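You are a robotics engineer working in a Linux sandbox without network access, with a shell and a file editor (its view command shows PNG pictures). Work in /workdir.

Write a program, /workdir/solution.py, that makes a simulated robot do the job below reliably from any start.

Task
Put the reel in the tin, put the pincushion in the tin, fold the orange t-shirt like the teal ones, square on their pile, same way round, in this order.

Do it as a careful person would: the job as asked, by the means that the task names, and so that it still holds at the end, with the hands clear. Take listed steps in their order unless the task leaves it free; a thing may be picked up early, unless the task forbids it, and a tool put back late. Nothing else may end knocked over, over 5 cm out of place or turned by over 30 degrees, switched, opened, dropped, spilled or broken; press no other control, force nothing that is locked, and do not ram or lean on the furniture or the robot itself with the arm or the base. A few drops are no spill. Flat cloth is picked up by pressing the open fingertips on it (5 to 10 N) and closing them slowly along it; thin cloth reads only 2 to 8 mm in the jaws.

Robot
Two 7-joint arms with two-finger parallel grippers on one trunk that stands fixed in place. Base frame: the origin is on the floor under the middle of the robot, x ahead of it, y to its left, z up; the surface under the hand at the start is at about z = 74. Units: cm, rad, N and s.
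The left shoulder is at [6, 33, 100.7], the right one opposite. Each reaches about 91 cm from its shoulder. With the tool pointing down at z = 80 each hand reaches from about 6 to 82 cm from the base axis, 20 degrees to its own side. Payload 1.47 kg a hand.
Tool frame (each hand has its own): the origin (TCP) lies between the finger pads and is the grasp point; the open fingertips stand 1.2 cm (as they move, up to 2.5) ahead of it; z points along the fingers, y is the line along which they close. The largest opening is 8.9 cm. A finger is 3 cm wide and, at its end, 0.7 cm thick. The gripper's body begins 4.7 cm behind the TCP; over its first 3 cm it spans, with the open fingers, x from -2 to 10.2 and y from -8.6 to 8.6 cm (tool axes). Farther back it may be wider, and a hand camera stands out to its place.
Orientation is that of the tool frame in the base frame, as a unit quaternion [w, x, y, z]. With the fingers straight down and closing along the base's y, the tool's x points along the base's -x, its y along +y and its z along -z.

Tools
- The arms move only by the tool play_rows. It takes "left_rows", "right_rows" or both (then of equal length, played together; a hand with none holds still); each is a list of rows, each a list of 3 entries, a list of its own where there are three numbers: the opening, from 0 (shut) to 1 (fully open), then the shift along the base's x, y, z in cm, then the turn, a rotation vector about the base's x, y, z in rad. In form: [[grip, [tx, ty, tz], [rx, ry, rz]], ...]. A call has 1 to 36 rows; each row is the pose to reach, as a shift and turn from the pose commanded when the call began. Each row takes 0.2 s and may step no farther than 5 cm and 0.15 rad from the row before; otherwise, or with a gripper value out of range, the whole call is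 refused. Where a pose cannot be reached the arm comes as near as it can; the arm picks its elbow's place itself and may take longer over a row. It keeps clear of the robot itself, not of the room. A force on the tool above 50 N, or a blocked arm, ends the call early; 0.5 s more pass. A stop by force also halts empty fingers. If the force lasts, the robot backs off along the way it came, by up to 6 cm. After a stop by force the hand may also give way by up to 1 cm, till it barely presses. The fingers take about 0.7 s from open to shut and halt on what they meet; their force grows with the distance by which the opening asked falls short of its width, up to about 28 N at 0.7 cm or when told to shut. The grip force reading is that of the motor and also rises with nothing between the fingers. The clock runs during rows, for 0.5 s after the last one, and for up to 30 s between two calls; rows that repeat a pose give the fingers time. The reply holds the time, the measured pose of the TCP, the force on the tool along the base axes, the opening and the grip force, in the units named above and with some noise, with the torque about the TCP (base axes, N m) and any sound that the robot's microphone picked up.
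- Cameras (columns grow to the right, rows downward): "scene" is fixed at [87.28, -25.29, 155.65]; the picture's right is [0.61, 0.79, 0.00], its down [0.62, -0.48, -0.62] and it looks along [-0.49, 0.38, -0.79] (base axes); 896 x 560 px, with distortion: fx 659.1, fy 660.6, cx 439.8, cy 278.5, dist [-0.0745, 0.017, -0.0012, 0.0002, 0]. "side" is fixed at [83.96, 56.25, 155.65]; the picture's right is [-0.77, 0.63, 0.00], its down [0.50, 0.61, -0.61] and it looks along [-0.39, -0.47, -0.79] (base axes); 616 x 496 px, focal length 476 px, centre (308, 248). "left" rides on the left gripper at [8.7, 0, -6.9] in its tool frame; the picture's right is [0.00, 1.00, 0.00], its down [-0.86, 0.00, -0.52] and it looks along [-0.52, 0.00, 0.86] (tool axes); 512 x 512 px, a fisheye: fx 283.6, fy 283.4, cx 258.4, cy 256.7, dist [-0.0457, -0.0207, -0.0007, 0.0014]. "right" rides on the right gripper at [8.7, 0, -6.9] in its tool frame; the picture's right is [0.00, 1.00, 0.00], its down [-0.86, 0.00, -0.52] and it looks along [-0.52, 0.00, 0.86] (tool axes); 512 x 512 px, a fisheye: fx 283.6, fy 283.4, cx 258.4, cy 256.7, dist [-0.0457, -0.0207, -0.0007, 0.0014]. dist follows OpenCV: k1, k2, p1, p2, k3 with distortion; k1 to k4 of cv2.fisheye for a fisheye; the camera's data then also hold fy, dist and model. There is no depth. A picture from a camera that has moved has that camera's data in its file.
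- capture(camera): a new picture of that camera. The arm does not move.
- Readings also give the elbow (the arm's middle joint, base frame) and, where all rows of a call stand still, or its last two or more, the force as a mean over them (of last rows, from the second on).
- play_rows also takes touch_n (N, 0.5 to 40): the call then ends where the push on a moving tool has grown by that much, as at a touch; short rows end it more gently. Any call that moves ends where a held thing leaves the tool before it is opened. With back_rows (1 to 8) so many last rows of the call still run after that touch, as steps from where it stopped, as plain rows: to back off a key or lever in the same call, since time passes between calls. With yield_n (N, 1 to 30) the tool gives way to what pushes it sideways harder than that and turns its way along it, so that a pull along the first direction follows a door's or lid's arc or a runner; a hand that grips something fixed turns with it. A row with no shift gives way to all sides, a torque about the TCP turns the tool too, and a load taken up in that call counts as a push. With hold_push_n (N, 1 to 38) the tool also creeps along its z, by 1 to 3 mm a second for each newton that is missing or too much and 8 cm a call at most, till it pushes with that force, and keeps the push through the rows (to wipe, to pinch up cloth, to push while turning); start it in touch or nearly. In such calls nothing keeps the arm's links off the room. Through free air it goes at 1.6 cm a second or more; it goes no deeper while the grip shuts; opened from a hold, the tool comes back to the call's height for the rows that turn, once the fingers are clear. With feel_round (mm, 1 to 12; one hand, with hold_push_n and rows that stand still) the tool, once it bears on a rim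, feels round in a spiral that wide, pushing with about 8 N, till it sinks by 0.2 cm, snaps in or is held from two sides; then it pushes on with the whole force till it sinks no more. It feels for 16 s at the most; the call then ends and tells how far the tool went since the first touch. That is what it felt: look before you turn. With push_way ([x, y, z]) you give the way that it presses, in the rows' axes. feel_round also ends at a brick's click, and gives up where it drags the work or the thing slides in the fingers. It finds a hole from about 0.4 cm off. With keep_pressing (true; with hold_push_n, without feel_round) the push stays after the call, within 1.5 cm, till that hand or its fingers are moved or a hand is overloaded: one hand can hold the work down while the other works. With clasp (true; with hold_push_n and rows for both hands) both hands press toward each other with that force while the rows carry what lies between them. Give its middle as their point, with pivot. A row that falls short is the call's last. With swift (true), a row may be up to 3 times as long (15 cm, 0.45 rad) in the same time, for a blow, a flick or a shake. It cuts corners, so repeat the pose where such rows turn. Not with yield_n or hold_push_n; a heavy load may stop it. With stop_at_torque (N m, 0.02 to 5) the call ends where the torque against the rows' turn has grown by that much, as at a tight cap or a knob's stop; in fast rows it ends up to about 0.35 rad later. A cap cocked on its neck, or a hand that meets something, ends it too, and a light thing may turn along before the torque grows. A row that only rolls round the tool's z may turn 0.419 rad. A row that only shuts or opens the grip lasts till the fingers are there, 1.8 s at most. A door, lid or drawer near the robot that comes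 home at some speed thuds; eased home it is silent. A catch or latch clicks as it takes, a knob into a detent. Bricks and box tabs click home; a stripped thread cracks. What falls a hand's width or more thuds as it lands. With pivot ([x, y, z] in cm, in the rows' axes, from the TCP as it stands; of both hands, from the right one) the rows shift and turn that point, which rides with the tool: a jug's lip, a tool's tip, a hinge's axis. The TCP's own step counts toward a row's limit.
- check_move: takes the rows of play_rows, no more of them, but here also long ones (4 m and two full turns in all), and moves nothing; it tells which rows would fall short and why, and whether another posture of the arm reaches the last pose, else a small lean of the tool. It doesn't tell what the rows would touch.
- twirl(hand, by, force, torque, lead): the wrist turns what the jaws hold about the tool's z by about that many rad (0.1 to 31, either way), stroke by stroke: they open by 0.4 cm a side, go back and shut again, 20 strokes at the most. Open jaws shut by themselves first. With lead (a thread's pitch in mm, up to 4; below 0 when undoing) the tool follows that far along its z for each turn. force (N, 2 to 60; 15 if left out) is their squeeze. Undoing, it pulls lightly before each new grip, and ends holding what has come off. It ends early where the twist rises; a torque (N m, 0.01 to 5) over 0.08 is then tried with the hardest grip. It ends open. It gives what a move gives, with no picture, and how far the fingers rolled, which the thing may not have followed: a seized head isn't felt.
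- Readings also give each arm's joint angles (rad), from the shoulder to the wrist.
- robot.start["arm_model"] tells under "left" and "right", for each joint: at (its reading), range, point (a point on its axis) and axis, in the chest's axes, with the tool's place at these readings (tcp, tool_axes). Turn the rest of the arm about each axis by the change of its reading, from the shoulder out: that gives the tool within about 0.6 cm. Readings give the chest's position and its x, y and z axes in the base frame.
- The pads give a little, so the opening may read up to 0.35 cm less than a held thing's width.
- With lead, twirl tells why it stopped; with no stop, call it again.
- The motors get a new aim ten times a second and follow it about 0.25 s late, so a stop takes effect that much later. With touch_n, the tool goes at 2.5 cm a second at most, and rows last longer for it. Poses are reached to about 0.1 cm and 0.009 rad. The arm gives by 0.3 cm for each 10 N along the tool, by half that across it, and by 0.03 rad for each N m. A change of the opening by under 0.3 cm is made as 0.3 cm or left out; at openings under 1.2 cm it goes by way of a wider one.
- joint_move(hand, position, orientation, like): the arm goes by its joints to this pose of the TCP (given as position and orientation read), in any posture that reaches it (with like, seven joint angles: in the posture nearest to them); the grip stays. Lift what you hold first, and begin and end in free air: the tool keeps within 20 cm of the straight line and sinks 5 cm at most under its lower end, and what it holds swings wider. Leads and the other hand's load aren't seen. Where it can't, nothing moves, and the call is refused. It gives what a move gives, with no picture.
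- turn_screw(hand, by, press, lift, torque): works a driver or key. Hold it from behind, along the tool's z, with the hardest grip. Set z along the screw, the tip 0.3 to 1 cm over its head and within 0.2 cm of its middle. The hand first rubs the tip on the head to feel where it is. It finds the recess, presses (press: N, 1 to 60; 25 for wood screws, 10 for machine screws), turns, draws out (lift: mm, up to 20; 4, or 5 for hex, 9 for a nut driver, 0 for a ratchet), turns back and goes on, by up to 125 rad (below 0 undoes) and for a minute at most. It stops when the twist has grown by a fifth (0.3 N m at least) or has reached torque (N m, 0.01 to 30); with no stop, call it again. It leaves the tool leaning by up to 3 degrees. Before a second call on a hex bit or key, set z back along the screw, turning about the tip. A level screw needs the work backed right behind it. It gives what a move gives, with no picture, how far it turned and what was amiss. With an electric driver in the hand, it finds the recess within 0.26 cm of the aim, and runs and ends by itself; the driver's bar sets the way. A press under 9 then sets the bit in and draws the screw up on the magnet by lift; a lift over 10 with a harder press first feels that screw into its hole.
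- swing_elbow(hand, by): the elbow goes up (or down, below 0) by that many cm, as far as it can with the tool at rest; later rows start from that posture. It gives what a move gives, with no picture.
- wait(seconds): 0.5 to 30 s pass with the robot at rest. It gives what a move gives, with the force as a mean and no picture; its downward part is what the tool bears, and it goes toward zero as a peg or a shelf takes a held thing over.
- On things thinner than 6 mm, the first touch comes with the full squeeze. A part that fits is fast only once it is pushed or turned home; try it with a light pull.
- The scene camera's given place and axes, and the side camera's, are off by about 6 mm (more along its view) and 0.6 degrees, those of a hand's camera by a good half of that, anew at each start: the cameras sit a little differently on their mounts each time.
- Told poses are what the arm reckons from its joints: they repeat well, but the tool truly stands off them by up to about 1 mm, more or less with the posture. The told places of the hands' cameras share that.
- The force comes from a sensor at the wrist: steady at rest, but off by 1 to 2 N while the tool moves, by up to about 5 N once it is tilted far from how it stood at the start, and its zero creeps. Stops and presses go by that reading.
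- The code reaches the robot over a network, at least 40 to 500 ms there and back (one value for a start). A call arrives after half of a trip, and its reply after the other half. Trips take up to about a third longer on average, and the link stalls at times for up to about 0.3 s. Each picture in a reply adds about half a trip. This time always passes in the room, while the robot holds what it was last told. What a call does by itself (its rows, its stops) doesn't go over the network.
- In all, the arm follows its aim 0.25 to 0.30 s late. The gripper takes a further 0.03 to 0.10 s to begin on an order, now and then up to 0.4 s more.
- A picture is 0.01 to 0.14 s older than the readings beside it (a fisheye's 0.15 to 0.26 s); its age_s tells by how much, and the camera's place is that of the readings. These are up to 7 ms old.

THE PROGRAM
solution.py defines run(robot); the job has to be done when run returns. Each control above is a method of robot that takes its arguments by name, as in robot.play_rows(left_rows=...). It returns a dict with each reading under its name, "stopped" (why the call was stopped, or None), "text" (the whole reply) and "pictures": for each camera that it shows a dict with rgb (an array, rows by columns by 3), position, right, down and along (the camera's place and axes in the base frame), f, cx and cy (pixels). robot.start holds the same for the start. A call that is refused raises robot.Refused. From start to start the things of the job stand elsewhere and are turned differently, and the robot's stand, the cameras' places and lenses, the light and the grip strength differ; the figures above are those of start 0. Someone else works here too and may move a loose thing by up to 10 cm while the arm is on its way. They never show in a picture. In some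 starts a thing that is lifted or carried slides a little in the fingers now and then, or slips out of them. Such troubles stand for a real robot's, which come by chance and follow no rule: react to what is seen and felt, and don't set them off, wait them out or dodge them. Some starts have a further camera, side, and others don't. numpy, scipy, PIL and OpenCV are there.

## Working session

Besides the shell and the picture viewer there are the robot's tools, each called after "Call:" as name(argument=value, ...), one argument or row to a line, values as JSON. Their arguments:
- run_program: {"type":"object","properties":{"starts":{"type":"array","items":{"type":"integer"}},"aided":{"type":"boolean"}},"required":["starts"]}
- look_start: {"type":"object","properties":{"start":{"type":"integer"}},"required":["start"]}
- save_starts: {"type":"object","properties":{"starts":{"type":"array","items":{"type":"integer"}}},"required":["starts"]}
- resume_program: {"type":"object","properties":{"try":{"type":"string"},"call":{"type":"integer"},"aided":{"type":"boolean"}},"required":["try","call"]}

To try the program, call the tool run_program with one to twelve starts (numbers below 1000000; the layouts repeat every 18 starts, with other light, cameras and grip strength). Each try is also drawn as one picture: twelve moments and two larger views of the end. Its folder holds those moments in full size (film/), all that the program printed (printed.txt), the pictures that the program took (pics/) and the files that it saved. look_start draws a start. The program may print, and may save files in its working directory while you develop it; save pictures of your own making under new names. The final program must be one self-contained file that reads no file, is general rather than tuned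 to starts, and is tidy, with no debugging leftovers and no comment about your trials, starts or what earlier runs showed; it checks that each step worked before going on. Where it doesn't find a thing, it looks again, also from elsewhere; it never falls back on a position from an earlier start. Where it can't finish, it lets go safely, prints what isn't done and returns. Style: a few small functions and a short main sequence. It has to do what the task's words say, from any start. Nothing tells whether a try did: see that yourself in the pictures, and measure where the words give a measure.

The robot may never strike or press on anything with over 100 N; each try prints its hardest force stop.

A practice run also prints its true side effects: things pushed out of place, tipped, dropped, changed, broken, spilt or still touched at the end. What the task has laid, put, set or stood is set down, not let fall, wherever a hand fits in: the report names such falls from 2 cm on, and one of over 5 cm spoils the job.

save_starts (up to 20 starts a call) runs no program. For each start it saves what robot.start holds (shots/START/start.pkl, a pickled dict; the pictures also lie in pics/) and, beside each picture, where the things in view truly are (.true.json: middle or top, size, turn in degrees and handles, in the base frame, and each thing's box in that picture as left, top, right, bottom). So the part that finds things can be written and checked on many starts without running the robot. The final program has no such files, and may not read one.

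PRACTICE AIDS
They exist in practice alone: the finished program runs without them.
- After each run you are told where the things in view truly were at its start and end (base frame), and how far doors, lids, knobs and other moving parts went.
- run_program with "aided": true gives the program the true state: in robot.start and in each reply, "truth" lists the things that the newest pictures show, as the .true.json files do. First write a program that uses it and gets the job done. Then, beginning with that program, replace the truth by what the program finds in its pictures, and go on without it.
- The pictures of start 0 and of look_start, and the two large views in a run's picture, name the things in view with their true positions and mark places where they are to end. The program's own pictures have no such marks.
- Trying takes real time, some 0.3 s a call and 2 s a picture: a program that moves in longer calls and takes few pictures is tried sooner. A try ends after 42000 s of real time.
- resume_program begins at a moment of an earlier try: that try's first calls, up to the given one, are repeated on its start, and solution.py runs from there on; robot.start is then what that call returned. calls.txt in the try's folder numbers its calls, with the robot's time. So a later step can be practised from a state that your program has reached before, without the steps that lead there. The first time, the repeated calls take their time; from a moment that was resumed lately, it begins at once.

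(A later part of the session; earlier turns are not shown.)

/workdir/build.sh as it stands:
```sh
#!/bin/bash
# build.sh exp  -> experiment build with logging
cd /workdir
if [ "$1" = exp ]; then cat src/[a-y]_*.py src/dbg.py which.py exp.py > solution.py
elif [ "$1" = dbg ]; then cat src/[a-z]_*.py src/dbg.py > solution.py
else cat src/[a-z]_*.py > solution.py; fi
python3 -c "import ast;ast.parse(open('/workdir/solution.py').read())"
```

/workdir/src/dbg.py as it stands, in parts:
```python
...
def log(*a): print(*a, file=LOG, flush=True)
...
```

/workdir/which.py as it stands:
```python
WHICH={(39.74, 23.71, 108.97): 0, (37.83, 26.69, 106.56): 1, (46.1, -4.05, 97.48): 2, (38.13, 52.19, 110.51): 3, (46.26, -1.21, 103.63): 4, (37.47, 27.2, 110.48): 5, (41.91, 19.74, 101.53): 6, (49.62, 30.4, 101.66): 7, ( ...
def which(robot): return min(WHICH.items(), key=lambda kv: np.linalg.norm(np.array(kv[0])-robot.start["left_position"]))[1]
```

Call:
run_program(
  starts=[0,1,6,7,9,12,16,17,14,2,5,4],
  aided=true,
)

```text
start 0: the program ran to its end; ended at 138 s after 75 calls; force stops 0; side effects: none; picture: runs/006_start0/film.png
truly, at the start (base frame, cm): reel middle [50.7, 7.6, 75.5], turned -60.0 degrees; mending tin top [57.6, 35.3, 74.4], turned -57.0 degrees; pincushion middle [48.1, -13.1, 75.6], turned 76.0 degrees; orange t-shirt middle [64.8, -6.5, 76.6], its own corners (two of the hem, then the upper outer ends) [[66.3, -7.7, 74.1], [64.6, -1.2, 74.1], [63.5, 2.9, 74.5], [69.1, -15.4, 74.1]], the middle of its top edge [67.9, 4.5, 74.1], 24% lying open; tin middle [57.6, 35.3, 75.7], turned -57.0 degrees
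truly, at the end (base frame, cm): reel middle [55.6, 33.8, 75.9], turned -57.0 degrees; mending tin top [57.6, 35.3, 74.4], turned -57.0 degrees; pincushion middle [60.2, 37.1, 76.0], turned 157.0 degrees; orange t-shirt middle [78.8, -9.4, 76.5], its own corners (two of the hem, then the upper outer ends) [[76.3, -18.0, 74.4], [78.9, 5.6, 74.1], [81.0, 12.4, 74.1], [80.5, -26.8, 79.3]], the middle of its top edge [84.7, -11.1, 74.2], 27% lying open; folded teal t-shirt middle [78.1, -36.8, 77.1], turned -56.0 degrees; folded teal t-shirt middle [79.3, -37.2, 75.0], turned -59.0 degrees; tin middle [57.6, 35.3, 75.7], turned -57.0 degrees

start 1: the program ran to its end; ended at 102 s after 76 calls; force stops 0; side effects: none; picture: runs/006_start1/film.png
truly, at the start (base frame, cm): reel middle [49.8, 26.4, 75.5], turned -36.0 degrees; mending tin top [59.5, 43.6, 74.4], turned -48.0 degrees; pincushion middle [53.9, -17.9, 75.6], turned 157.0 degrees; orange t-shirt middle [59.5, 6.0, 76.6], its own corners (two of the hem, then the upper outer ends) [[61.1, 4.9, 74.1], [59.1, 11.3, 74.1], [57.8, 15.3, 74.5], [64.3, -2.7, 74.1]], the middle of its top edge [62.2, 17.2, 74.1], 23% lying open; tin middle [59.5, 43.6, 75.7], turned -48.0 degrees
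truly, at the end (base frame, cm): reel middle [57.6, 41.6, 75.9], turned -48.0 degrees; mending tin top [59.5, 43.6, 74.4], turned -48.0 degrees; pincushion middle [61.7, 45.9, 76.0], turned -115.0 degrees; orange t-shirt middle [66.2, -6.1, 76.2], its own corners (two of the hem, then the upper outer ends) [[66.4, -24.4, 74.2], [64.7, 0.8, 74.1], [71.8, 7.8, 74.9], [71.7, -15.9, 75.2]], the middle of its top edge [72.2, -5.9, 75.0], 26% lying open; folded teal t-shirt middle [76.8, -33.6, 77.1], turned -63.0 degrees

start 6: the program ran to its end; ended at 139 s after 76 calls; force stops 0; side effects: none; picture: runs/006_start6/film.png
truly, at the start (base frame, cm): reel middle [56.4, 30.9, 75.5], turned 159.0 degrees; mending tin top [53.6, 16.2, 74.4], turned -92.0 degrees; pincushion middle [60.6, -36.5, 75.6], turned -68.0 degrees; orange t-shirt middle [68.4, -8.5, 76.6], its own corners (two of the hem, then the upper outer ends) [[70.0, -9.5, 74.1], [67.8, -3.2, 74.1], [66.5, 0.8, 74.5], [73.3, -17.1, 74.1]], the middle of its top edge [70.8, 2.7, 74.1], 24% lying open; tin middle [53.6, 16.2, 75.7], turned -92.0 degrees
truly, at the end (base frame, cm): reel middle [50.7, 16.3, 75.9], turned -92.0 degrees; mending tin top [53.6, 16.2, 74.4], turned -92.0 degrees; pincushion middle [56.4, 16.4, 76.0], turned -66.0 degrees; orange t-shirt middle [68.1, -15.7, 76.6], its own corners (two of the hem, then the upper outer ends) [[70.0, -33.7, 78.6], [66.6, -13.8, 74.1], [71.6, 4.7, 74.7], [72.1, -22.7, 78.1]], the middle of its top edge [72.2, -13.7, 74.2], 26% lying open; tin middle [53.6, 16.2, 75.7], turned -92.0 degrees

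start 7: the program ran to its end; ended at 113 s after 78 calls; force stops 0; side effects: none; picture: runs/006_start7/film.png
truly, at the start (base frame, cm): reel middle [51.0, 28.7, 75.5], turned 43.0 degrees; mending tin top [54.7, 47.5, 74.4], turned -63.0 degrees; pincushion middle [48.4, -28.3, 75.6], turned -25.0 degrees; orange t-shirt middle [62.7, 9.2, 76.6], its own corners (two of the hem, then the upper outer ends) [[64.4, 8.4, 74.1], [61.3, 14.3, 74.1], [59.2, 18.0, 74.5], [68.9, 1.5, 74.1]], the middle of its top edge [63.2, 20.7, 74.1], 24% lying open; tin middle [54.7, 47.5, 75.7], turned -63.0 degrees; folded teal t-shirt middle [69.1, -16.2, 77.1], turned -110.0 degrees; folded teal t-shirt middle [69.6, -16.9, 75.0], turned -113.0 degrees
truly, at the end (base frame, cm): reel middle [52.4, 46.7, 75.9], turned 117.0 degrees; mending tin top [54.8, 47.5, 74.4], turned -63.0 degrees; pincushion middle [57.4, 49.1, 76.0], turned 59.0 degrees; orange t-shirt middle [62.3, 22.7, 75.9], its own corners (two of the hem, then the upper outer ends) [[66.6, 19.8, 74.2], [66.5, 0.7, 74.3], [60.9, 16.1, 74.1], [66.5, 37.8, 74.8]], the middle of its top edge [61.2, 34.9, 74.7], 27% lying open; tin middle [54.8, 47.5, 75.7], turned -63.0 degrees

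start 9: the program ran to its end; ended at 124 s after 76 calls; force stops 0; side effects: none; picture: runs/006_start9/film.png
truly, at the start (base frame, cm): reel middle [56.4, 5.2, 75.5], turned -156.0 degrees; mending tin top [76.8, 24.8, 74.4], turned -76.0 degrees; pincushion middle [50.7, -24.4, 75.6], turned -67.0 degrees; orange t-shirt middle [69.3, -17.7, 76.6], its own corners (two of the hem, then the upper outer ends) [[71.1, -18.0, 74.1], [66.8, -12.9, 74.1], [64.0, -9.7, 74.5], [77.1, -23.8, 74.1]], the middle of its top edge [67.3, -6.3, 74.1], 24% lying open; folded teal t-shirt middle [64.1, -42.3, 77.1], turned -66.0 degrees; folded teal t-shirt middle [65.4, -42.7, 75.0], turned -68.0 degrees
truly, at the end (base frame, cm): reel middle [74.2, 24.0, 75.9], turned -76.0 degrees; mending tin top [76.8, 24.8, 74.4], turned -76.0 degrees; pincushion middle [79.9, 25.5, 76.0], turned 0.0 degrees; orange t-shirt middle [65.3, -5.5, 76.1], its own corners (two of the hem, then the upper outer ends) [[68.2, -22.1, 74.2], [64.6, 3.6, 74.1], [70.5, 14.7, 74.8], [70.3, -16.5, 75.4]], the middle of its top edge [70.3, -6.3, 74.2], 28% lying open; folded teal t-shirt middle [64.1, -42.3, 77.1], turned -66.0 degrees; folded teal t-shirt middle [65.4, -42.7, 75.0], turned -68.0 degrees; tin middle [76.8, 24.8, 75.7], turned -76.0 degrees

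start 12: the program ran to its end; ended at 108 s after 77 calls; force stops 0; side effects: none; picture: runs/006_start12/film.png
truly, at the start (base frame, cm): reel middle [52.4, 11.5, 75.5], turned -138.0 degrees; mending tin top [59.9, 36.0, 74.4], turned 161.0 degrees; pincushion middle [48.2, -12.5, 75.6], turned -113.0 degrees; orange t-shirt middle [69.4, -0.4, 76.6], its own corners (two of the hem, then the upper outer ends) [[71.2, -0.7, 74.1], [66.9, 4.4, 74.1], [64.2, 7.6, 74.5], [77.1, -6.6, 74.1]], the middle of its top edge [67.5, 11.0, 74.1], 24% lying open; tin middle [59.9, 36.0, 75.7], turned 161.0 degrees
truly, at the end (base frame, cm): reel middle [59.0, 33.5, 75.9], turned -18.0 degrees; mending tin top [60.0, 36.0, 74.4], turned 161.0 degrees; pincushion middle [60.8, 38.9, 76.0], turned 6.0 degrees; orange t-shirt middle [65.1, -5.0, 76.0], its own corners (two of the hem, then the upper outer ends) [[68.4, -22.7, 74.2], [65.4, 3.2, 74.1], [69.5, 13.0, 74.4], [68.7, -17.8, 75.5]], the middle of its top edge [72.3, -2.8, 74.2], 28% lying open; folded teal t-shirt middle [75.6, -31.1, 77.1], turned -62.0 degrees; folded teal t-shirt middle [76.9, -31.7, 75.0], turned -65.0 degrees

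start 16: the program ran to its end; ended at 147 s after 101 calls; force stops 0; side effects: none; picture: runs/006_start16/film.png
truly, at the start (base frame, cm): reel middle [55.1, 12.6, 75.5], turned -108.0 degrees; mending tin top [65.4, 29.3, 74.4], turned -125.0 degrees; pincushion middle [56.0, -23.0, 75.6], turned 177.0 degrees; orange t-shirt middle [70.6, -17.8, 76.6], its own corners (two of the hem, then the upper outer ends) [[72.5, -18.0, 74.1], [67.7, -13.3, 74.1], [64.7, -10.3, 74.5], [78.9, -23.2, 74.1]], the middle of its top edge [67.7, -6.6, 74.1], 24% lying open; tin middle [65.4, 29.3, 75.7], turned -125.0 degrees
truly, at the end (base frame, cm): reel middle [64.1, 32.0, 75.9], turned -108.0 degrees; mending tin top [66.9, 31.6, 74.4], turned -107.0 degrees; pincushion middle [69.6, 30.3, 76.0], turned -154.0 degrees; orange t-shirt middle [60.9, -1.4, 74.8], its own corners (two of the hem, then the upper outer ends) [[40.6, -14.1, 75.5], [40.2, 10.5, 73.2], [69.6, 21.7, 74.7], [71.1, -10.1, 78.1]], the middle of its top edge [66.6, -0.9, 74.2], 63% lying open; folded teal t-shirt middle [78.0, -38.8, 77.1], turned -106.0 degrees; folded teal t-shirt middle [78.7, -39.9, 75.0], turned -109.0 degrees; tin middle [66.9, 31.6, 75.7], turned -107.0 degrees

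start 17: the program ran to its end; ended at 112 s after 74 calls; force stops 0; side effects: none; picture: runs/006_start17/film.png
truly, at the start (base frame, cm): reel middle [55.5, 31.0, 75.5], turned 11.0 degrees; mending tin top [69.6, 31.7, 74.4], turned -152.0 degrees; pincushion middle [57.5, -3.4, 75.6], turned 98.0 degrees; orange t-shirt middle [68.3, 4.2, 76.6], its own corners (two of the hem, then the upper outer ends) [[70.1, 3.7, 74.1], [66.4, 9.2, 74.1], [64.0, 12.7, 74.5], [75.3, -2.8, 74.1]], the middle of its top edge [67.7, 15.7, 74.1], 24% lying open; tin middle [69.6, 31.7, 75.7], turned -152.0 degrees; folded teal t-shirt middle [65.1, -31.0, 77.1], turned -89.0 degrees; folded teal t-shirt middle [66.1, -31.8, 75.0], turned -92.0 degrees
truly, at the end (base frame, cm): reel middle [68.3, 34.3, 75.9], turned -151.0 degrees; mending tin top [69.6, 31.7, 74.4], turned -152.0 degrees; pincushion middle [71.1, 29.4, 76.0], turned 8.0 degrees; orange t-shirt middle [76.9, -4.6, 75.2], its own corners (two of the hem, then the upper outer ends) [[67.6, -1.6, 74.1], [78.3, 17.3, 74.3], [83.7, 13.9, 75.3], [76.9, -18.2, 77.5]], the middle of its top edge [79.3, -7.6, 74.2], 41% lying open; folded teal t-shirt middle [65.1, -31.0, 77.1], turned -89.0 degrees; tin middle [69.6, 31.7, 75.7], turned -152.0 degrees; folded teal t-shirt middle [66.1, -31.8, 75.0], turned -92.0 degrees

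start 14: the program ran to its end; ended at 106 s after 76 calls; force stops 0; side effects: none; picture: runs/006_start14/film.png
truly, at the start (base frame, cm): reel middle [56.3, 28.4, 75.5], turned 145.0 degrees; mending tin top [60.6, 50.6, 74.4], turned 23.0 degrees; pincushion middle [47.6, 16.8, 75.6], turned 133.0 degrees; orange t-shirt middle [69.1, 22.1, 76.6], its own corners (two of the hem, then the upper outer ends) [[70.8, 21.2, 74.1], [68.2, 27.4, 74.1], [66.5, 31.2, 74.5], [74.7, 13.9, 74.1]], the middle of its top edge [70.6, 33.5, 74.1], 24% lying open; tin middle [60.6, 50.6, 75.7], turned 23.0 degrees; folded teal t-shirt middle [71.0, -4.2, 77.1], turned -86.0 degrees; folded teal t-shirt middle [72.4, -4.7, 75.0], turned -89.0 degrees
truly, at the end (base frame, cm): reel middle [61.7, 47.6, 75.9], turned -67.0 degrees; mending tin top [60.6, 50.6, 74.4], turned 23.0 degrees; pincushion middle [59.4, 53.2, 76.0], turned 87.0 degrees; orange t-shirt middle [64.4, 23.7, 76.3], its own corners (two of the hem, then the upper outer ends) [[62.5, 32.8, 74.1], [58.8, 12.4, 74.1], [68.1, 18.7, 80.3], [71.4, 32.0, 74.1]], the middle of its top edge [65.5, 22.4, 74.5], 22% lying open; tin middle [60.6, 50.6, 75.7], turned 23.0 degrees

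start 2: the program ran to its end; ended at 145 s after 76 calls; force stops 0; side effects: none; picture: runs/006_start2/film.png
truly, at the start (base frame, cm): reel middle [61.7, -15.6, 75.5], turned -164.0 degrees; mending tin top [76.4, -19.0, 74.4], turned 63.0 degrees; pincushion middle [43.1, -32.6, 75.6], turned 130.0 degrees; orange t-shirt middle [60.2, -41.2, 76.6], its own corners (two of the hem, then the upper outer ends) [[60.9, -43.0, 74.1], [62.6, -36.5, 74.1], [63.6, -32.4, 74.5], [59.7, -51.1, 74.1]], the middle of its top edge [68.3, -33.1, 74.1], 24% lying open; folded teal t-shirt middle [43.4, -75.6, 77.1], turned -165.0 degrees; tin middle [76.4, -19.0, 75.7], turned 63.0 degrees; folded teal t-shirt middle [43.1, -76.4, 75.0], turned -168.0 degrees
truly, at the end (base frame, cm): reel middle [73.6, -16.7, 75.9], turned 63.0 degrees; mending tin top [76.4, -19.0, 74.4], turned 63.0 degrees; pincushion middle [78.8, -20.4, 76.0], turned 104.0 degrees; orange t-shirt middle [63.2, -23.3, 76.9], its own corners (two of the hem, then the upper outer ends) [[74.6, -19.4, 74.6], [63.2, -28.4, 74.1], [57.5, -22.2, 79.9], [69.8, -26.8, 77.5]], the middle of its top edge [63.1, -21.7, 74.1], 20% lying open

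start 5: the program ran to its end; ended at 131 s after 76 calls; force stops 0; side effects: none; picture: runs/006_start5/film.png
truly, at the start (base frame, cm): reel middle [56.3, 12.7, 75.5], turned 171.0 degrees; mending tin top [69.9, 34.1, 74.4], turned -158.0 degrees; pincushion middle [60.6, -5.0, 75.6], turned 107.0 degrees; orange t-shirt middle [75.4, 12.3, 76.6], its own corners (two of the hem, then the upper outer ends) [[77.3, 12.4, 74.1], [71.9, 16.3, 74.1], [68.4, 18.8, 74.5], [84.4, 8.2, 74.1]], the middle of its top edge [70.8, 22.9, 74.1], 24% lying open
truly, at the end (base frame, cm): reel middle [70.8, 31.3, 75.9], turned -159.0 degrees; mending tin top [69.9, 34.1, 74.4], turned -158.0 degrees; pincushion middle [68.8, 36.5, 76.0], turned 74.0 degrees; orange t-shirt middle [66.7, 10.4, 76.0], its own corners (two of the hem, then the upper outer ends) [[70.8, 5.2, 74.2], [66.7, -12.9, 74.2], [65.3, 4.5, 74.1], [67.8, 24.7, 79.7]], the middle of its top edge [70.6, 22.2, 74.2], 26% lying open; tin middle [69.9, 34.1, 75.7], turned -158.0 degrees

start 4: the program ran to its end; ended at 122 s after 88 calls; force stops 0; side effects: none; picture: runs/006_start4/film.png
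truly, at the start (base frame, cm): reel middle [71.8, -35.7, 75.5], turned 11.0 degrees; mending tin top [74.6, -16.7, 74.4], turned -87.0 degrees; pincushion middle [41.1, -47.3, 75.6], turned 77.0 degrees; orange t-shirt middle [57.5, -54.3, 76.6], its own corners (two of the hem, then the upper outer ends) [[58.1, -56.2, 74.1], [60.6, -50.0, 74.1], [62.1, -46.0, 74.5], [55.6, -64.1, 74.1]], the middle of its top edge [66.7, -47.4, 74.1], 24% lying open; folded teal t-shirt middle [46.5, -79.6, 77.1], turned -160.0 degrees; folded teal t-shirt middle [46.4, -80.4, 75.0], turned -162.0 degrees; tin middle [74.6, -16.7, 75.7], turned -87.0 degrees
truly, at the end (base frame, cm): reel middle [71.6, -16.5, 75.9], turned 92.0 degrees; mending tin top [74.6, -16.7, 74.4], turned -87.0 degrees; pincushion middle [77.4, -16.5, 76.0], turned 102.0 degrees; orange t-shirt middle [63.5, -21.0, 76.7], its own corners (two of the hem, then the upper outer ends) [[67.7, -21.4, 75.9], [54.7, -19.1, 74.2], [62.8, -21.8, 80.3], [73.6, -23.4, 74.4]], the middle of its top edge [58.5, -12.1, 72.3], 21% lying open
```

```bash
cd /workdir
for d in runs/006_*; do echo $d $(head -1 $d/log.txt) $(grep -E '^(tip|span|plan)' $d/log.txt | tr -s ' ' | cut -c1-60) $(grep -o 't=[0-9.]* r=[0-9]*' $d/log.txt | tail -1) $(grep -c TEXT $d/log.txt); done
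```

```text
runs/006_start0 variant A0 plan 8.170359110555811 [49. 0. 0.] [1. 0. 0.] tip [ 55.54270759 -12.7439163 101.84313617] span 42.2707672684458 em -1 t=136.3 r=2081 6
runs/006_start1 variant A9 plan 8.170359110555811 [49. 0. 0.] [1. 0. 0.] tip [ 55.07690294 -14.02620831 102.55249107] span 41.55457789709585 em -1 t=102.1 r=1625 7
runs/006_start12 variant D9 plan 8.670359110555811 [49. 0. 0.] [1. 0. 0.] tip [ 54.94242039 -17.38901491 101.99513426] span 42.260047387861235 em -1 t=107.9 r=1540 9
runs/006_start14 variant A9 plan 10.204148354723094 [49. 27. 0.] [ 0.9961947 -0.08715574 tip [ 56.83997913 18.17254895 101.45653993] span 42.532654410224055 em -1 t=105.4 r=1587 7
runs/006_start16 variant B0 plan 8.670359110555811 [49. 0. 0.] [1. 0. 0.] tip [ 54.91782131 -13.12478923 101.89515332] span 42.05158069107336 em -1 t=147.1 r=2618 19
runs/006_start17 variant A0 plan 8.777866468509654 [49. 0. 0.] [1. 0. 0.] tip [ 60.77893106 -12.70247186 101.56996927] span 41.616040407339575 em -1 t=112.0 r=1579 5
runs/006_start2 variant A9 plan 7.2740481188379285 [ 43. -46. 0.] [0.8660254 0.5 0. ] tip [ 54.85245519 -14.36934847 102.23762909] span 42.03087728596758 em -1 t=143.4 r=1952 6
runs/006_start4 variant A0 plan 14.17495601811815 [ 46. -51. 0.] [0.90630779 0.42261826 tip [ 57.06188592 -14.42308954 101.81425557] span 42.12043135220241 em -1 t=121.4 r=1830 6
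runs/006_start5 variant A9 plan 42.5014301720487 [53. 6. 0.] [1. 0. 0.] tip [ 56.05045209 7.67100368 104.48587385] span 40.27104796343315 em -1 t=130.3 r=1914 7
runs/006_start6 variant A9 plan 20.290778754819918 [ 50. -13. 0.] [0.98480775 0.1736481 tip [ 57.14541206 -14.58340326 101.89607395] span 41.87631747246959 em -1 t=137.5 r=2092 7
runs/006_start7 variant B9 plan 16.052567158123125 [49. 19. 0.] [1. 0. 0.] tip [ 55.25641916 9.27279395 102.1822352 ] span 42.436896758401154 em -1 t=112.8 r=1699 7
runs/006_start9 variant C9 plan 8.709406456279568 [49. 0. 0.] [1. 0. 0.] tip [ 55.04905202 -14.33802635 101.51930914] span 42.47947331787725 em -1 t=123.3 r=1972 8
```

```bash
cd /workdir; sed -n '/^plan/,$p' runs/006_start1/log.txt | cut -c1-330; echo; cat runs/006_*/log.txt | grep TEXT | sed 's/[0-9.-]\+/N/g' | cut -c1-260 | sort | uniq -c | sort -rn | head -12
```

```text
plan 8.170359110555811 [49.  0.  0.] [1. 0. 0.]
#53 play_ 7 ['find:478', 'take_heap:607'] t=71.1 r=281 L[51.6,10.8,106.1] F[0.8,0.3,0.1] o=8.88 e=31 q=[0.2,-0.0,0.2,1.8,0.0,1.2,-0.0] R[41.9,-48.0,106.0] F[0.2,0.1,0.5] o=8.88 e=-33 q=[-0.2,-0.3,-0.2,2.1,-0.1,1.4,0.1]
#54 pic c054_left ['find:478', 'take_heap:607'] [[[61.1, 4.9, 74.1], [59.1, 11.3, 74.1], [57.8, 15.3, 74.5], [64.3, -2.7, 74.1]], [62.2, 17.2, 74.1], 0.23, 81.3]
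#55 play_ 1 ['take_heap:608', 'run:737'] t=72.0 r=287 L[51.6,10.4,105.9] F[0.0,0.3,0.1] o=8.88 e=31 q=[0.2,-0.0,0.2,1.8,0.0,1.2,0.0]
#56 pic c056_left ['take_heap:608', 'run:737'] [[[61.1, 4.9, 74.1], [59.1, 11.3, 74.1], [57.8, 15.3, 74.5], [64.3, -2.7, 74.1]], [62.2, 17.2, 74.1], 0.23, 81.3]
#57 play_ 14 ['take_heap:616', 'run:737'] t=76.3 r=302 L[42.0,31.0,106.0] F[-0.2,0.1,0.0] o=8.88 e=33 q=[0.0,-0.4,0.0,2.2,0.0,1.4,-0.0] R[65.4,-2.9,82.8] F[0.0,0.1,0.2] o=5.77 e=-23 q=[0.4,0.8,0.1,1.2,-0.1,1.1,1.6]
#58 play_ 4 ['take_heap:617', 'run:737'] t=80.4 r=649 R[65.3,-3.0,76.8] F[-0.3,0.3,1.2] o=0.48 e=-22 q=[0.4,0.9,0.1,1.3,-0.1,1.0,1.6]
#59 play_ 21 ['run:738'] t=85.2 r=871 L[45.3,-0.6,97.0] F[-0.5,-0.1,0.7] o=8.88 e=35 q=[2.9,-0.9,-2.1,2.6,-0.1,-1.5,-0.7] R[62.0,-15.0,145.9] F[-1.6,2.9,2.8] o=0.48 e=-31 q=[0.2,0.0,0.1,1.1,-0.0,1.0,0.0]
#60 pic c060_left ['lowest_tip:640', 'run:740'] [[[64.3, -10.8, 117.0], [67.7, -21.4, 102.0], [57.1, -15.0, 102.2], [63.5, -14.3, 144.0]], [64.2, -9.0, 125.0], 0.12, 148.2]
#61 play_ 3 ['lowest_tip:647', 'run:740'] t=87.3 r=947 L[50.4,-10.4,102.9] F[-0.2,0.2,0.6] o=8.88 e=31 q=[3.0,-0.8,-2.0,2.3,0.1,-1.2,-0.8]
#62 pic c062_left ['lowest_tip:648', 'run:740'] [[[64.5, -10.3, 117.2], [66.5, -21.3, 101.9], [56.8, -13.4, 102.3], [63.5, -14.3, 144.0]], [64.5, -8.7, 125.2], 0.12, 148.2]
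tip [ 55.07690294 -14.02620831 102.55249107]
#63 play_ 4 ['run:742'] t=91.3 r=1128 L[55.1,-14.2,103.9] F[-0.3,0.2,0.6] o=0.31 e=30 q=[3.1,-1.0,-1.9,2.1,0.1,-1.1,-0.9]
span 41.55457789709585 em -1
#64 play_ 11 ['run:754'] t=94.4 r=1308 L[61.2,12.7,114.8] F[-0.1,-0.1,0.3] o=0.31 e=41 q=[2.4,-0.8,-1.3,1.8,1.5,-1.1,-3.1] R[62.8,-19.7,123.1] F[-1.9,2.4,2.1] o=0.48 e=-32 q=[0.1,-0.2,0.2,1.9,-0.1,0.5,1.1]
   TEXT ['left hand out of reach, approached as far as the arm can: row 9 (row 9: joint 7 at its end (1 is at the shoulder); short by 2.0 cm and 0.07 rad)']
#65 swing 0 ['raise_elbow:170', 'run:755'] t=95.3 r=1376 L[61.2,12.7,114.7] F[-0.3,-0.1,0.3] o=0.31 e=41 q=[2.4,-0.7,-1.3,1.8,1.6,-1.0,-3.0]
   TEXT ['left hand out of reach, approached as far as the arm can: row 1']
#66 pic c066_scene ['run:756'] [[[62.3, -24.3, 94.9], [63.1, 1.5, 84.8], [64.4, 12.8, 111.6], [64.4, -18.7, 121.3]], [67.3, -8.3, 105.2], 0.24, 124.5]
#67 pic c067_side ['run:756'] [[[60.9, -23.6, 94.9], [63.1, 1.5, 84.8], [64.4, 12.8, 111.6], [64.4, -18.7, 121.3]], [67.3, -8.5, 105.1], 0.24, 124.5]
#68 pic c068_left ['run:756'] [[[60.0, -23.0, 94.8], [63.3, 1.4, 84.8], [64.4, 12.8, 111.6], [64.4, -18.7, 121.3]], [67.2, -8.5, 105.1], 0.24, 124.5]
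#69 pic c069_right ['run:756'] [[[59.6, -22.8, 94.8], [63.4, 1.4, 84.8], [64.4, 12.8, 111.6], [64.4, -18.7, 121.3]], [67.3, -8.4, 105.1], 0.24, 124.5]
#70 play_ 22 ['run:758'] t=97.3 r=1527 L[61.5,12.9,114.6] F[-0.5,0.1,0.4] o=0.31 e=41 q=[2.4,-0.7,-1.3,1.8,1.6,-1.0,-3.1] R[65.6,-19.9,121.4] F[-2.6,2.3,2.2] o=0.48 e=-32 q=[0.1,-0.1,0.2,1.9,-0.1,0.5,1.2]
   TEXT ['left hand out of reach, approached as far as the arm can: row 1 (row 1: joint 7 at its end (1 is at the shoulder); short by 3.0 cm and 0.035 rad)']
#71 pic c071_scene ['run:764'] [[[63.4, -23.5, 93.1], [63.2, 2.8, 84.3], [64.7, 12.9, 111.5], [67.3, -18.8, 119.6]], [68.8, -7.3, 103.7], 0.24, 122.7]
#72 play_ 3 ['run:765'] t=98.9 r=1600 L[61.5,13.1,114.9] F[-0.1,-0.2,0.2] o=3.05 e=41 q=[2.4,-0.7,-1.3,1.7,1.6,-1.0,-3.1] R[65.6,-21.3,125.7] F[-1.4,1.9,2.5] o=2.97 e=-32 q=[0.1,-0.1,0.1,1.8,-0.1,0.6,1.1]
   TEXT ['left hand out of reach, approached as far as the arm can: row 2 (row 2: joint 7 at its end (1 is at the shoulder); short by 4.4 cm and 0.0 rad)']
#73 play_ 9 ['run:767'] t=101.2 r=1623 L[58.8,8.5,112.3] F[-0.1,0.3,0.1] o=3.05 e=30 q=[3.1,-1.0,-1.3,1.0,1.6,-1.6,-3.1] R[52.6,-36.1,114.8] F[-1.3,1.2,1.1] o=6.27 e=-34 q=[0.0,-0.3,-0.1,2.0,0.1,1.1,0.5]
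   TEXT ['left hand out of reach, approached as far as the arm can: row 5 (row 5: joint 1, 7 at its end (1 is at the shoulder); short by 0.6 cm and 0.07 rad)']
#74 swing 0 ['raise_elbow:170', 'run:767'] t=102.1 r=1625 L[58.8,8.5,112.3] F[-0.2,0.1,0.3] o=3.05 e=30 q=[3.1,-1.0,-1.3,1.0,1.6,-1.6,-3.1]
   TEXT ['left hand out of reach, approached as far as the arm can: row 1']
#75 pic c075_left ['run:767'] [[[66.4, -24.4, 74.2], [64.7, 0.8, 74.1], [71.8, 7.8, 74.9], [71.7, -15.9, 75.2]], [72.2, -5.9, 75.0], 0.26, 80.6]
#76 pic c076_scene ['run:767'] [[[66.4, -24.4, 74.2], [64.7, 0.8, 74.1], [71.8, 7.8, 74.9], [71.7, -15.9, 75.2]], [72.2, -5.9, 75.0], 0.26, 80.6]

     31    TEXT ['left hand out of reach, approached as far as the arm can: row N (row N: joint N at its end (N is at the shoulder); short by N cm and N rad)']
     18    TEXT ["stopped in row N (left hand): the force on the tool changed by as much as was asked; the commanded pose now lies on the row's line, as far along as the tool got"]
     16    TEXT ['left hand out of reach, approached as far as the arm can: row N']
      9    TEXT ['right hand out of reach, approached as far as the arm can: row N (row N: joint N at its end (N is at the shoulder); short by N cm and N rad)']
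      6    TEXT ['right hand out of reach, approached as far as the arm can: row N']
      5    TEXT ["stopped in row N (right hand): the force on the tool changed by as much as was asked; the commanded pose now lies on the row's line, as far along as the tool got"]
      4    TEXT ['right hand out of reach, approached as far as the arm can: row N (row N: the arm would meet the other arm; short by N cm and N rad)']
      4    TEXT ['left hand out of reach, approached as far as the arm can: row N (row N: joint N, N at its end (N is at the shoulder); short by N cm and N rad)']
      1    TEXT ['left hand out of reach, approached as far as the arm can: row N (row N: the arm would meet the other arm; short by N cm and N rad)']
```

```bash
cd /workdir && ls -la && wc -l src/*.py exp.py && cat src/a_motion.py
```

```text
total 132
drwxr-xr-x  8 agent agent  4096 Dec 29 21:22 .
drwxr-xr-x 22 root  root   4096 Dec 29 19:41 ..
-rwxr-xr-x  1 agent agent   340 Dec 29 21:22 build.sh
-rw-r--r--  1 agent agent  1122 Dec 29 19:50 cam.py
-rw-r--r--  1 agent agent  4600 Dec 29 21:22 exp.py
-rw-r--r--  1 agent agent   791 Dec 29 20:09 kin.py
-rw-r--r--  1 agent agent  6112 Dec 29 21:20 layouts.pkl
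-rw-r--r--  1 agent agent   647 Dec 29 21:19 layouts.py
-rw-r--r--  1 agent agent  2898 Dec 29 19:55 lib0.py
-rw-r--r--  1 agent agent  5740 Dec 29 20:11 lib1.py
-rw-r--r--  1 agent agent     0 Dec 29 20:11 log.txt
-rw-r--r--  1 agent agent   779 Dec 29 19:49 mont.py
drwxr-xr-x  2 agent agent  4096 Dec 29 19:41 pics
drwxr-xr-x 31 agent agent  4096 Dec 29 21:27 runs
drwxr-xr-x 20 agent agent  4096 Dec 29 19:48 shots
-rw-r--r--  1 agent agent 35702 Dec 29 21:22 solution.py
drwxr-xr-x  2 agent agent  4096 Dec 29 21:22 src
drwxr-xr-x  3 agent agent  4096 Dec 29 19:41 start0
-rw-r--r--  1 agent agent   429 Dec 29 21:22 t.py
-rw-r--r--  1 agent agent  1291 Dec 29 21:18 tv.py
drwxr-xr-x  2 agent agent  4096 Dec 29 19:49 view
-rw-r--r--  1 agent agent   616 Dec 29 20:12 which.py
  234 src/a_motion.py
  195 src/b_vision.py
  168 src/c_tin.py
   60 src/d_air.py
   31 src/dbg.py
   88 exp.py
  776 total
"""Put the reel and the pincushion in the tin, then fold the orange t-shirt onto the teal pile.

Lengths are in cm in the base frame; tilts and rolls are in degrees.
"""
import cv2
import numpy as np
from scipy import ndimage
from scipy.spatial.transform import Rotation as Rot

HANDS = ('left', 'right')
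OTHER = {'left': 'right', 'right': 'left'}
SIDE = {'left': 1, 'right': -1}
SHOULDER = {h: np.array([6., 33. * SIDE[h], 100.7]) for h in HANDS}
UP = np.array([0., 0., 1.])
TABLE = 74.          # height of the table top
OPEN = 8.88          # widest opening of the jaws
TIPS = 2.4           # how far nearly shut fingertips stand ahead of the TCP
REACH = 63.          # farthest that the wrist is taken from the shoulder


class Failed(Exception):
    """A step didn't work."""


# ---------------------------------------------------------------- geometry

def unit(v):
    v = np.asarray(v, float)
    return v / (np.linalg.norm(v) + 1e-12)


def at(p, z):
    return np.array([p[0], p[1], z], float)


def level(v):
    return unit(at(v, 0))


def across(v):
    """The level direction a quarter turn to the left of v."""
    return level([-v[1], v[0]])


def gap(a, b):
    return float(np.hypot(a[0] - b[0], a[1] - b[1]))


def outward(hand, p):
    return level(at(p, 0) - SHOULDER[hand])


def nearest_hand(*points):
    return min(HANDS, key=lambda h: max(gap(p, SHOULDER[h]) for p in points))


def wrist_axes(hand, p, z):
    """Tool axes for the direction z with the last joint in mid range: camera outside or on top."""
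    x = unit(np.cross(z, across(outward(hand, p - 24.7 * z))))
    return np.stack([x, np.cross(z, x), z], 1)


def wrist(hand, p, z):
    """The wrist's place as seen from the shoulder."""
    return p - 24.7 * z - 7.6 * wrist_axes(hand, p, z)[:, 0] - SHOULDER[hand]


def lean(way, tilt):
    return np.sin(np.radians(tilt)) * level(way) - np.cos(np.radians(tilt)) * UP


def least_tilt(hand, p, way=None, least=0):
    """The smallest lean toward way (outward by default) with which the hand reaches p, or None."""
    way = outward(hand, p) if way is None else way
    for tilt in range(int(least), 91, 2):
        if np.linalg.norm(wrist(hand, p, lean(way, tilt))) < REACH:
            return tilt
    return None


def rolled(hand, p, z, roll):
    return Rot.from_matrix(wrist_axes(hand, p, z)) * Rot.from_rotvec([0, 0, np.radians(roll)])


def roll_of(hand, p, turn):
    axes = turn.as_matrix()
    x = wrist_axes(hand, p, axes[:, 2]).T @ axes[:, 0]
    return np.degrees(np.arctan2(x[1], x[0]))


def facing(hand, p, tilt=0, roll=0, way=None):
    """Tool orientation at p that leans toward way by tilt, or by more if the reach needs it."""
    way = outward(hand, p) if way is None else way
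    needed = least_tilt(hand, p, way, tilt)
    return rolled(hand, p, lean(way, max(tilt, 70) if needed is None else needed), roll)


def upright(hand, p, closing, tilt=0):
    """Orientation with both fingertips level, closing along the given line, leaning only for reach."""
    way = across(closing)
    way = way if way @ outward(hand, p) >= 0 else -way
    needed = least_tilt(hand, p, way, tilt)
    if needed is None:
        return None
    z, y = lean(way, needed), -across(way)
    return Rot.from_matrix(np.stack([np.cross(y, z), y, z], 1))


def elbow_up(hand, p, tilt):
    """Joint angles for p with the elbow on top and the tool leaning outward."""
    way = outward(hand, p)
    w = wrist(hand, p, lean(way, tilt))
    upper, fore = 29.77, 35.13
    bend = np.arccos(np.clip((w @ w - upper ** 2 - fore ** 2) / (2 * upper * fore), -1, 1))
    q2 = np.arctan2(w @ way, w[2]) - np.arctan2(fore * np.sin(bend), upper + fore * np.cos(bend)) - .177
    q4 = bend + .4
    return [-SIDE[hand] * np.arctan2(way[1], way[0]), q2, 0., q4, 0., np.pi - np.radians(tilt) - q2 - q4, 0.]


def between(hand, a, b, t):
    """The pose at the share t of the way from a to b, never rolling through the wrist's stop."""
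    p = a[0] + (b[0] - a[0]) * t
    za, zb = a[1].apply(UP), b[1].apply(UP)
    ra, rb = roll_of(hand, a[0], a[1]), roll_of(hand, b[0], b[1])
    return p, rolled(hand, p, unit(za + (zb - za) * t), ra + (rb - ra) * t), a[2] + (b[2] - a[2]) * t


# ---------------------------------------------------------------- the robot

class Rig:
    """Moves the hands through waypoints (place, orientation, opening in cm); None keeps a value."""

    def __init__(self, robot):
        self.robot = robot
        self.state = dict(robot.start)
        self.jaws = {h: 0. if robot.start[h + '_finger_force'] > 8 else self.opening(h) for h in HANDS}

    def call(self, tool, **arguments):
        reply = getattr(self.robot, tool)(**arguments)
        self.state.update(reply)
        return reply

    def place(self, hand):
        return np.array(self.state[hand + '_position'], float)

    def turn(self, hand):
        return Rot.from_quat(np.roll(self.state[hand + '_orientation'], -1))

    def opening(self, hand):
        return self.state[hand + '_opening']

    def force(self, hand):
        return np.array(self.state[hand + '_contact_force'], float)

    def picture(self, camera):
        picture = dict(self.call('capture', camera=camera)['pictures'][camera])
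        picture['jaws'] = self.opening(camera) if camera in HANDS else None
        return picture

    def unwind(self, hand, p, tilt):
        """Go by the joints to p, with the elbow up and the wrist in mid range."""
        turn = rolled(hand, p, lean(outward(hand, p), tilt), 0)
        self.call('joint_move', hand=hand, position=p.tolist(), orientation=np.roll(turn.as_quat(), 1).tolist(),
                  like=[float(q) for q in elbow_up(hand, p, tilt)])

    def raise_elbow(self, hand):
        """Bring the elbow back on top if it has drifted to a side."""
        way = level(wrist(hand, self.place(hand), self.turn(hand).apply(UP)))
        if abs((np.array(self.state[hand + '_elbow']) - SHOULDER[hand]) @ across(way)) > 8:
            self.call('swing_elbow', hand=hand, by=10)

    def _rows(self, ways, step, turn):
        now = {h: (self.place(h), self.turn(h), self.jaws[h]) for h in ways}
        poses = {h: [now[h]] for h in ways}
        for k in range(max(map(len, ways.values()))):
            aims, count = {}, 1
            for hand, way in ways.items():
                point = way[k] if k < len(way) else (None, None, None)
                aims[hand] = tuple(old if new is None else new for old, new in zip(now[hand], point))
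                count = max(count, *point[3:], int(np.ceil(np.linalg.norm(aims[hand][0] - now[hand][0]) / step)))
            for _ in range(8):
                legs = {h: [now[h]] + [between(h, now[h], aims[h], (i + 1) / count) for i in range(count)] for h in ways}
                widest = max((b[1] * a[1].inv()).magnitude() for leg in legs.values() for a, b in zip(leg, leg[1:]))
                if widest <= turn:
                    break
                count = max(count + 1, int(count * widest / turn))
            for hand in ways:
                poses[hand] += legs[hand][1:]
            now = aims
        return poses

    def move(self, ways, step=4.8, **options):
        """Play the waypoints of one or both hands; a fourth entry is a leg's least number of rows.

        Returns True if the hands got there without a stop.
        """
        ways = {h: way if isinstance(way, list) else [way] for h, way in ways.items()}
        poses = self._rows(ways, step, .43 if options.get('swift') else .143)
        for first in range(0, max(map(len, poses.values())) - 1, 36):
            rows = {}
            for hand, path in poses.items():
                p0, turn0, _ = path[first]
                part = path[first + 1:first + 37]
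                rows[hand + '_rows'] = [[float(np.clip(jaws / OPEN, 0, 1)), (p - p0).tolist(),
                                         (turn * turn0.inv()).as_rotvec().tolist()] for p, turn, jaws in part]
                self.jaws[hand] = part[-1][2]
            if self.call('play_rows', **rows, **options)['stopped']:
                return False
        return all(np.linalg.norm(self.place(h) - poses[h][-1][0]) < 1.5 for h in ways)

    def travel(self, hand, p, turn, jaws=None):
        """Waypoints that take a hand to p over everything on the table."""
        here, safe = self.place(hand), TABLE + 15
        way = [(at(here, safe), None, None)] if here[2] < safe - 2 and gap(here, p) > 4 else []
        if p[2] < safe - 2 and gap(here, p) > 4:
            way.append((at(p, safe), turn, jaws))
        return way + [(p, turn, jaws)]

    def rest(self, hand):
        """Waypoints that take a hand out of the other's way."""
        p = np.array([42., 31. if hand == 'left' else -48., 106.])
        return self.travel(hand, p, facing(hand, p), OPEN)

    def reach(self, hand, p, turn, jaws=None):
        """Take a hand to p while the other one, which is empty, makes room."""
        ways = {hand: self.travel(hand, p, turn, jaws)}
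        other = OTHER[hand]
        if gap(self.place(other), self.rest(other)[-1][0]) > 5:
            ways[other] = self.rest(other)
        arrived = self.move(ways)
        for h in ways:
            self.raise_elbow(h)
        return arrived
```

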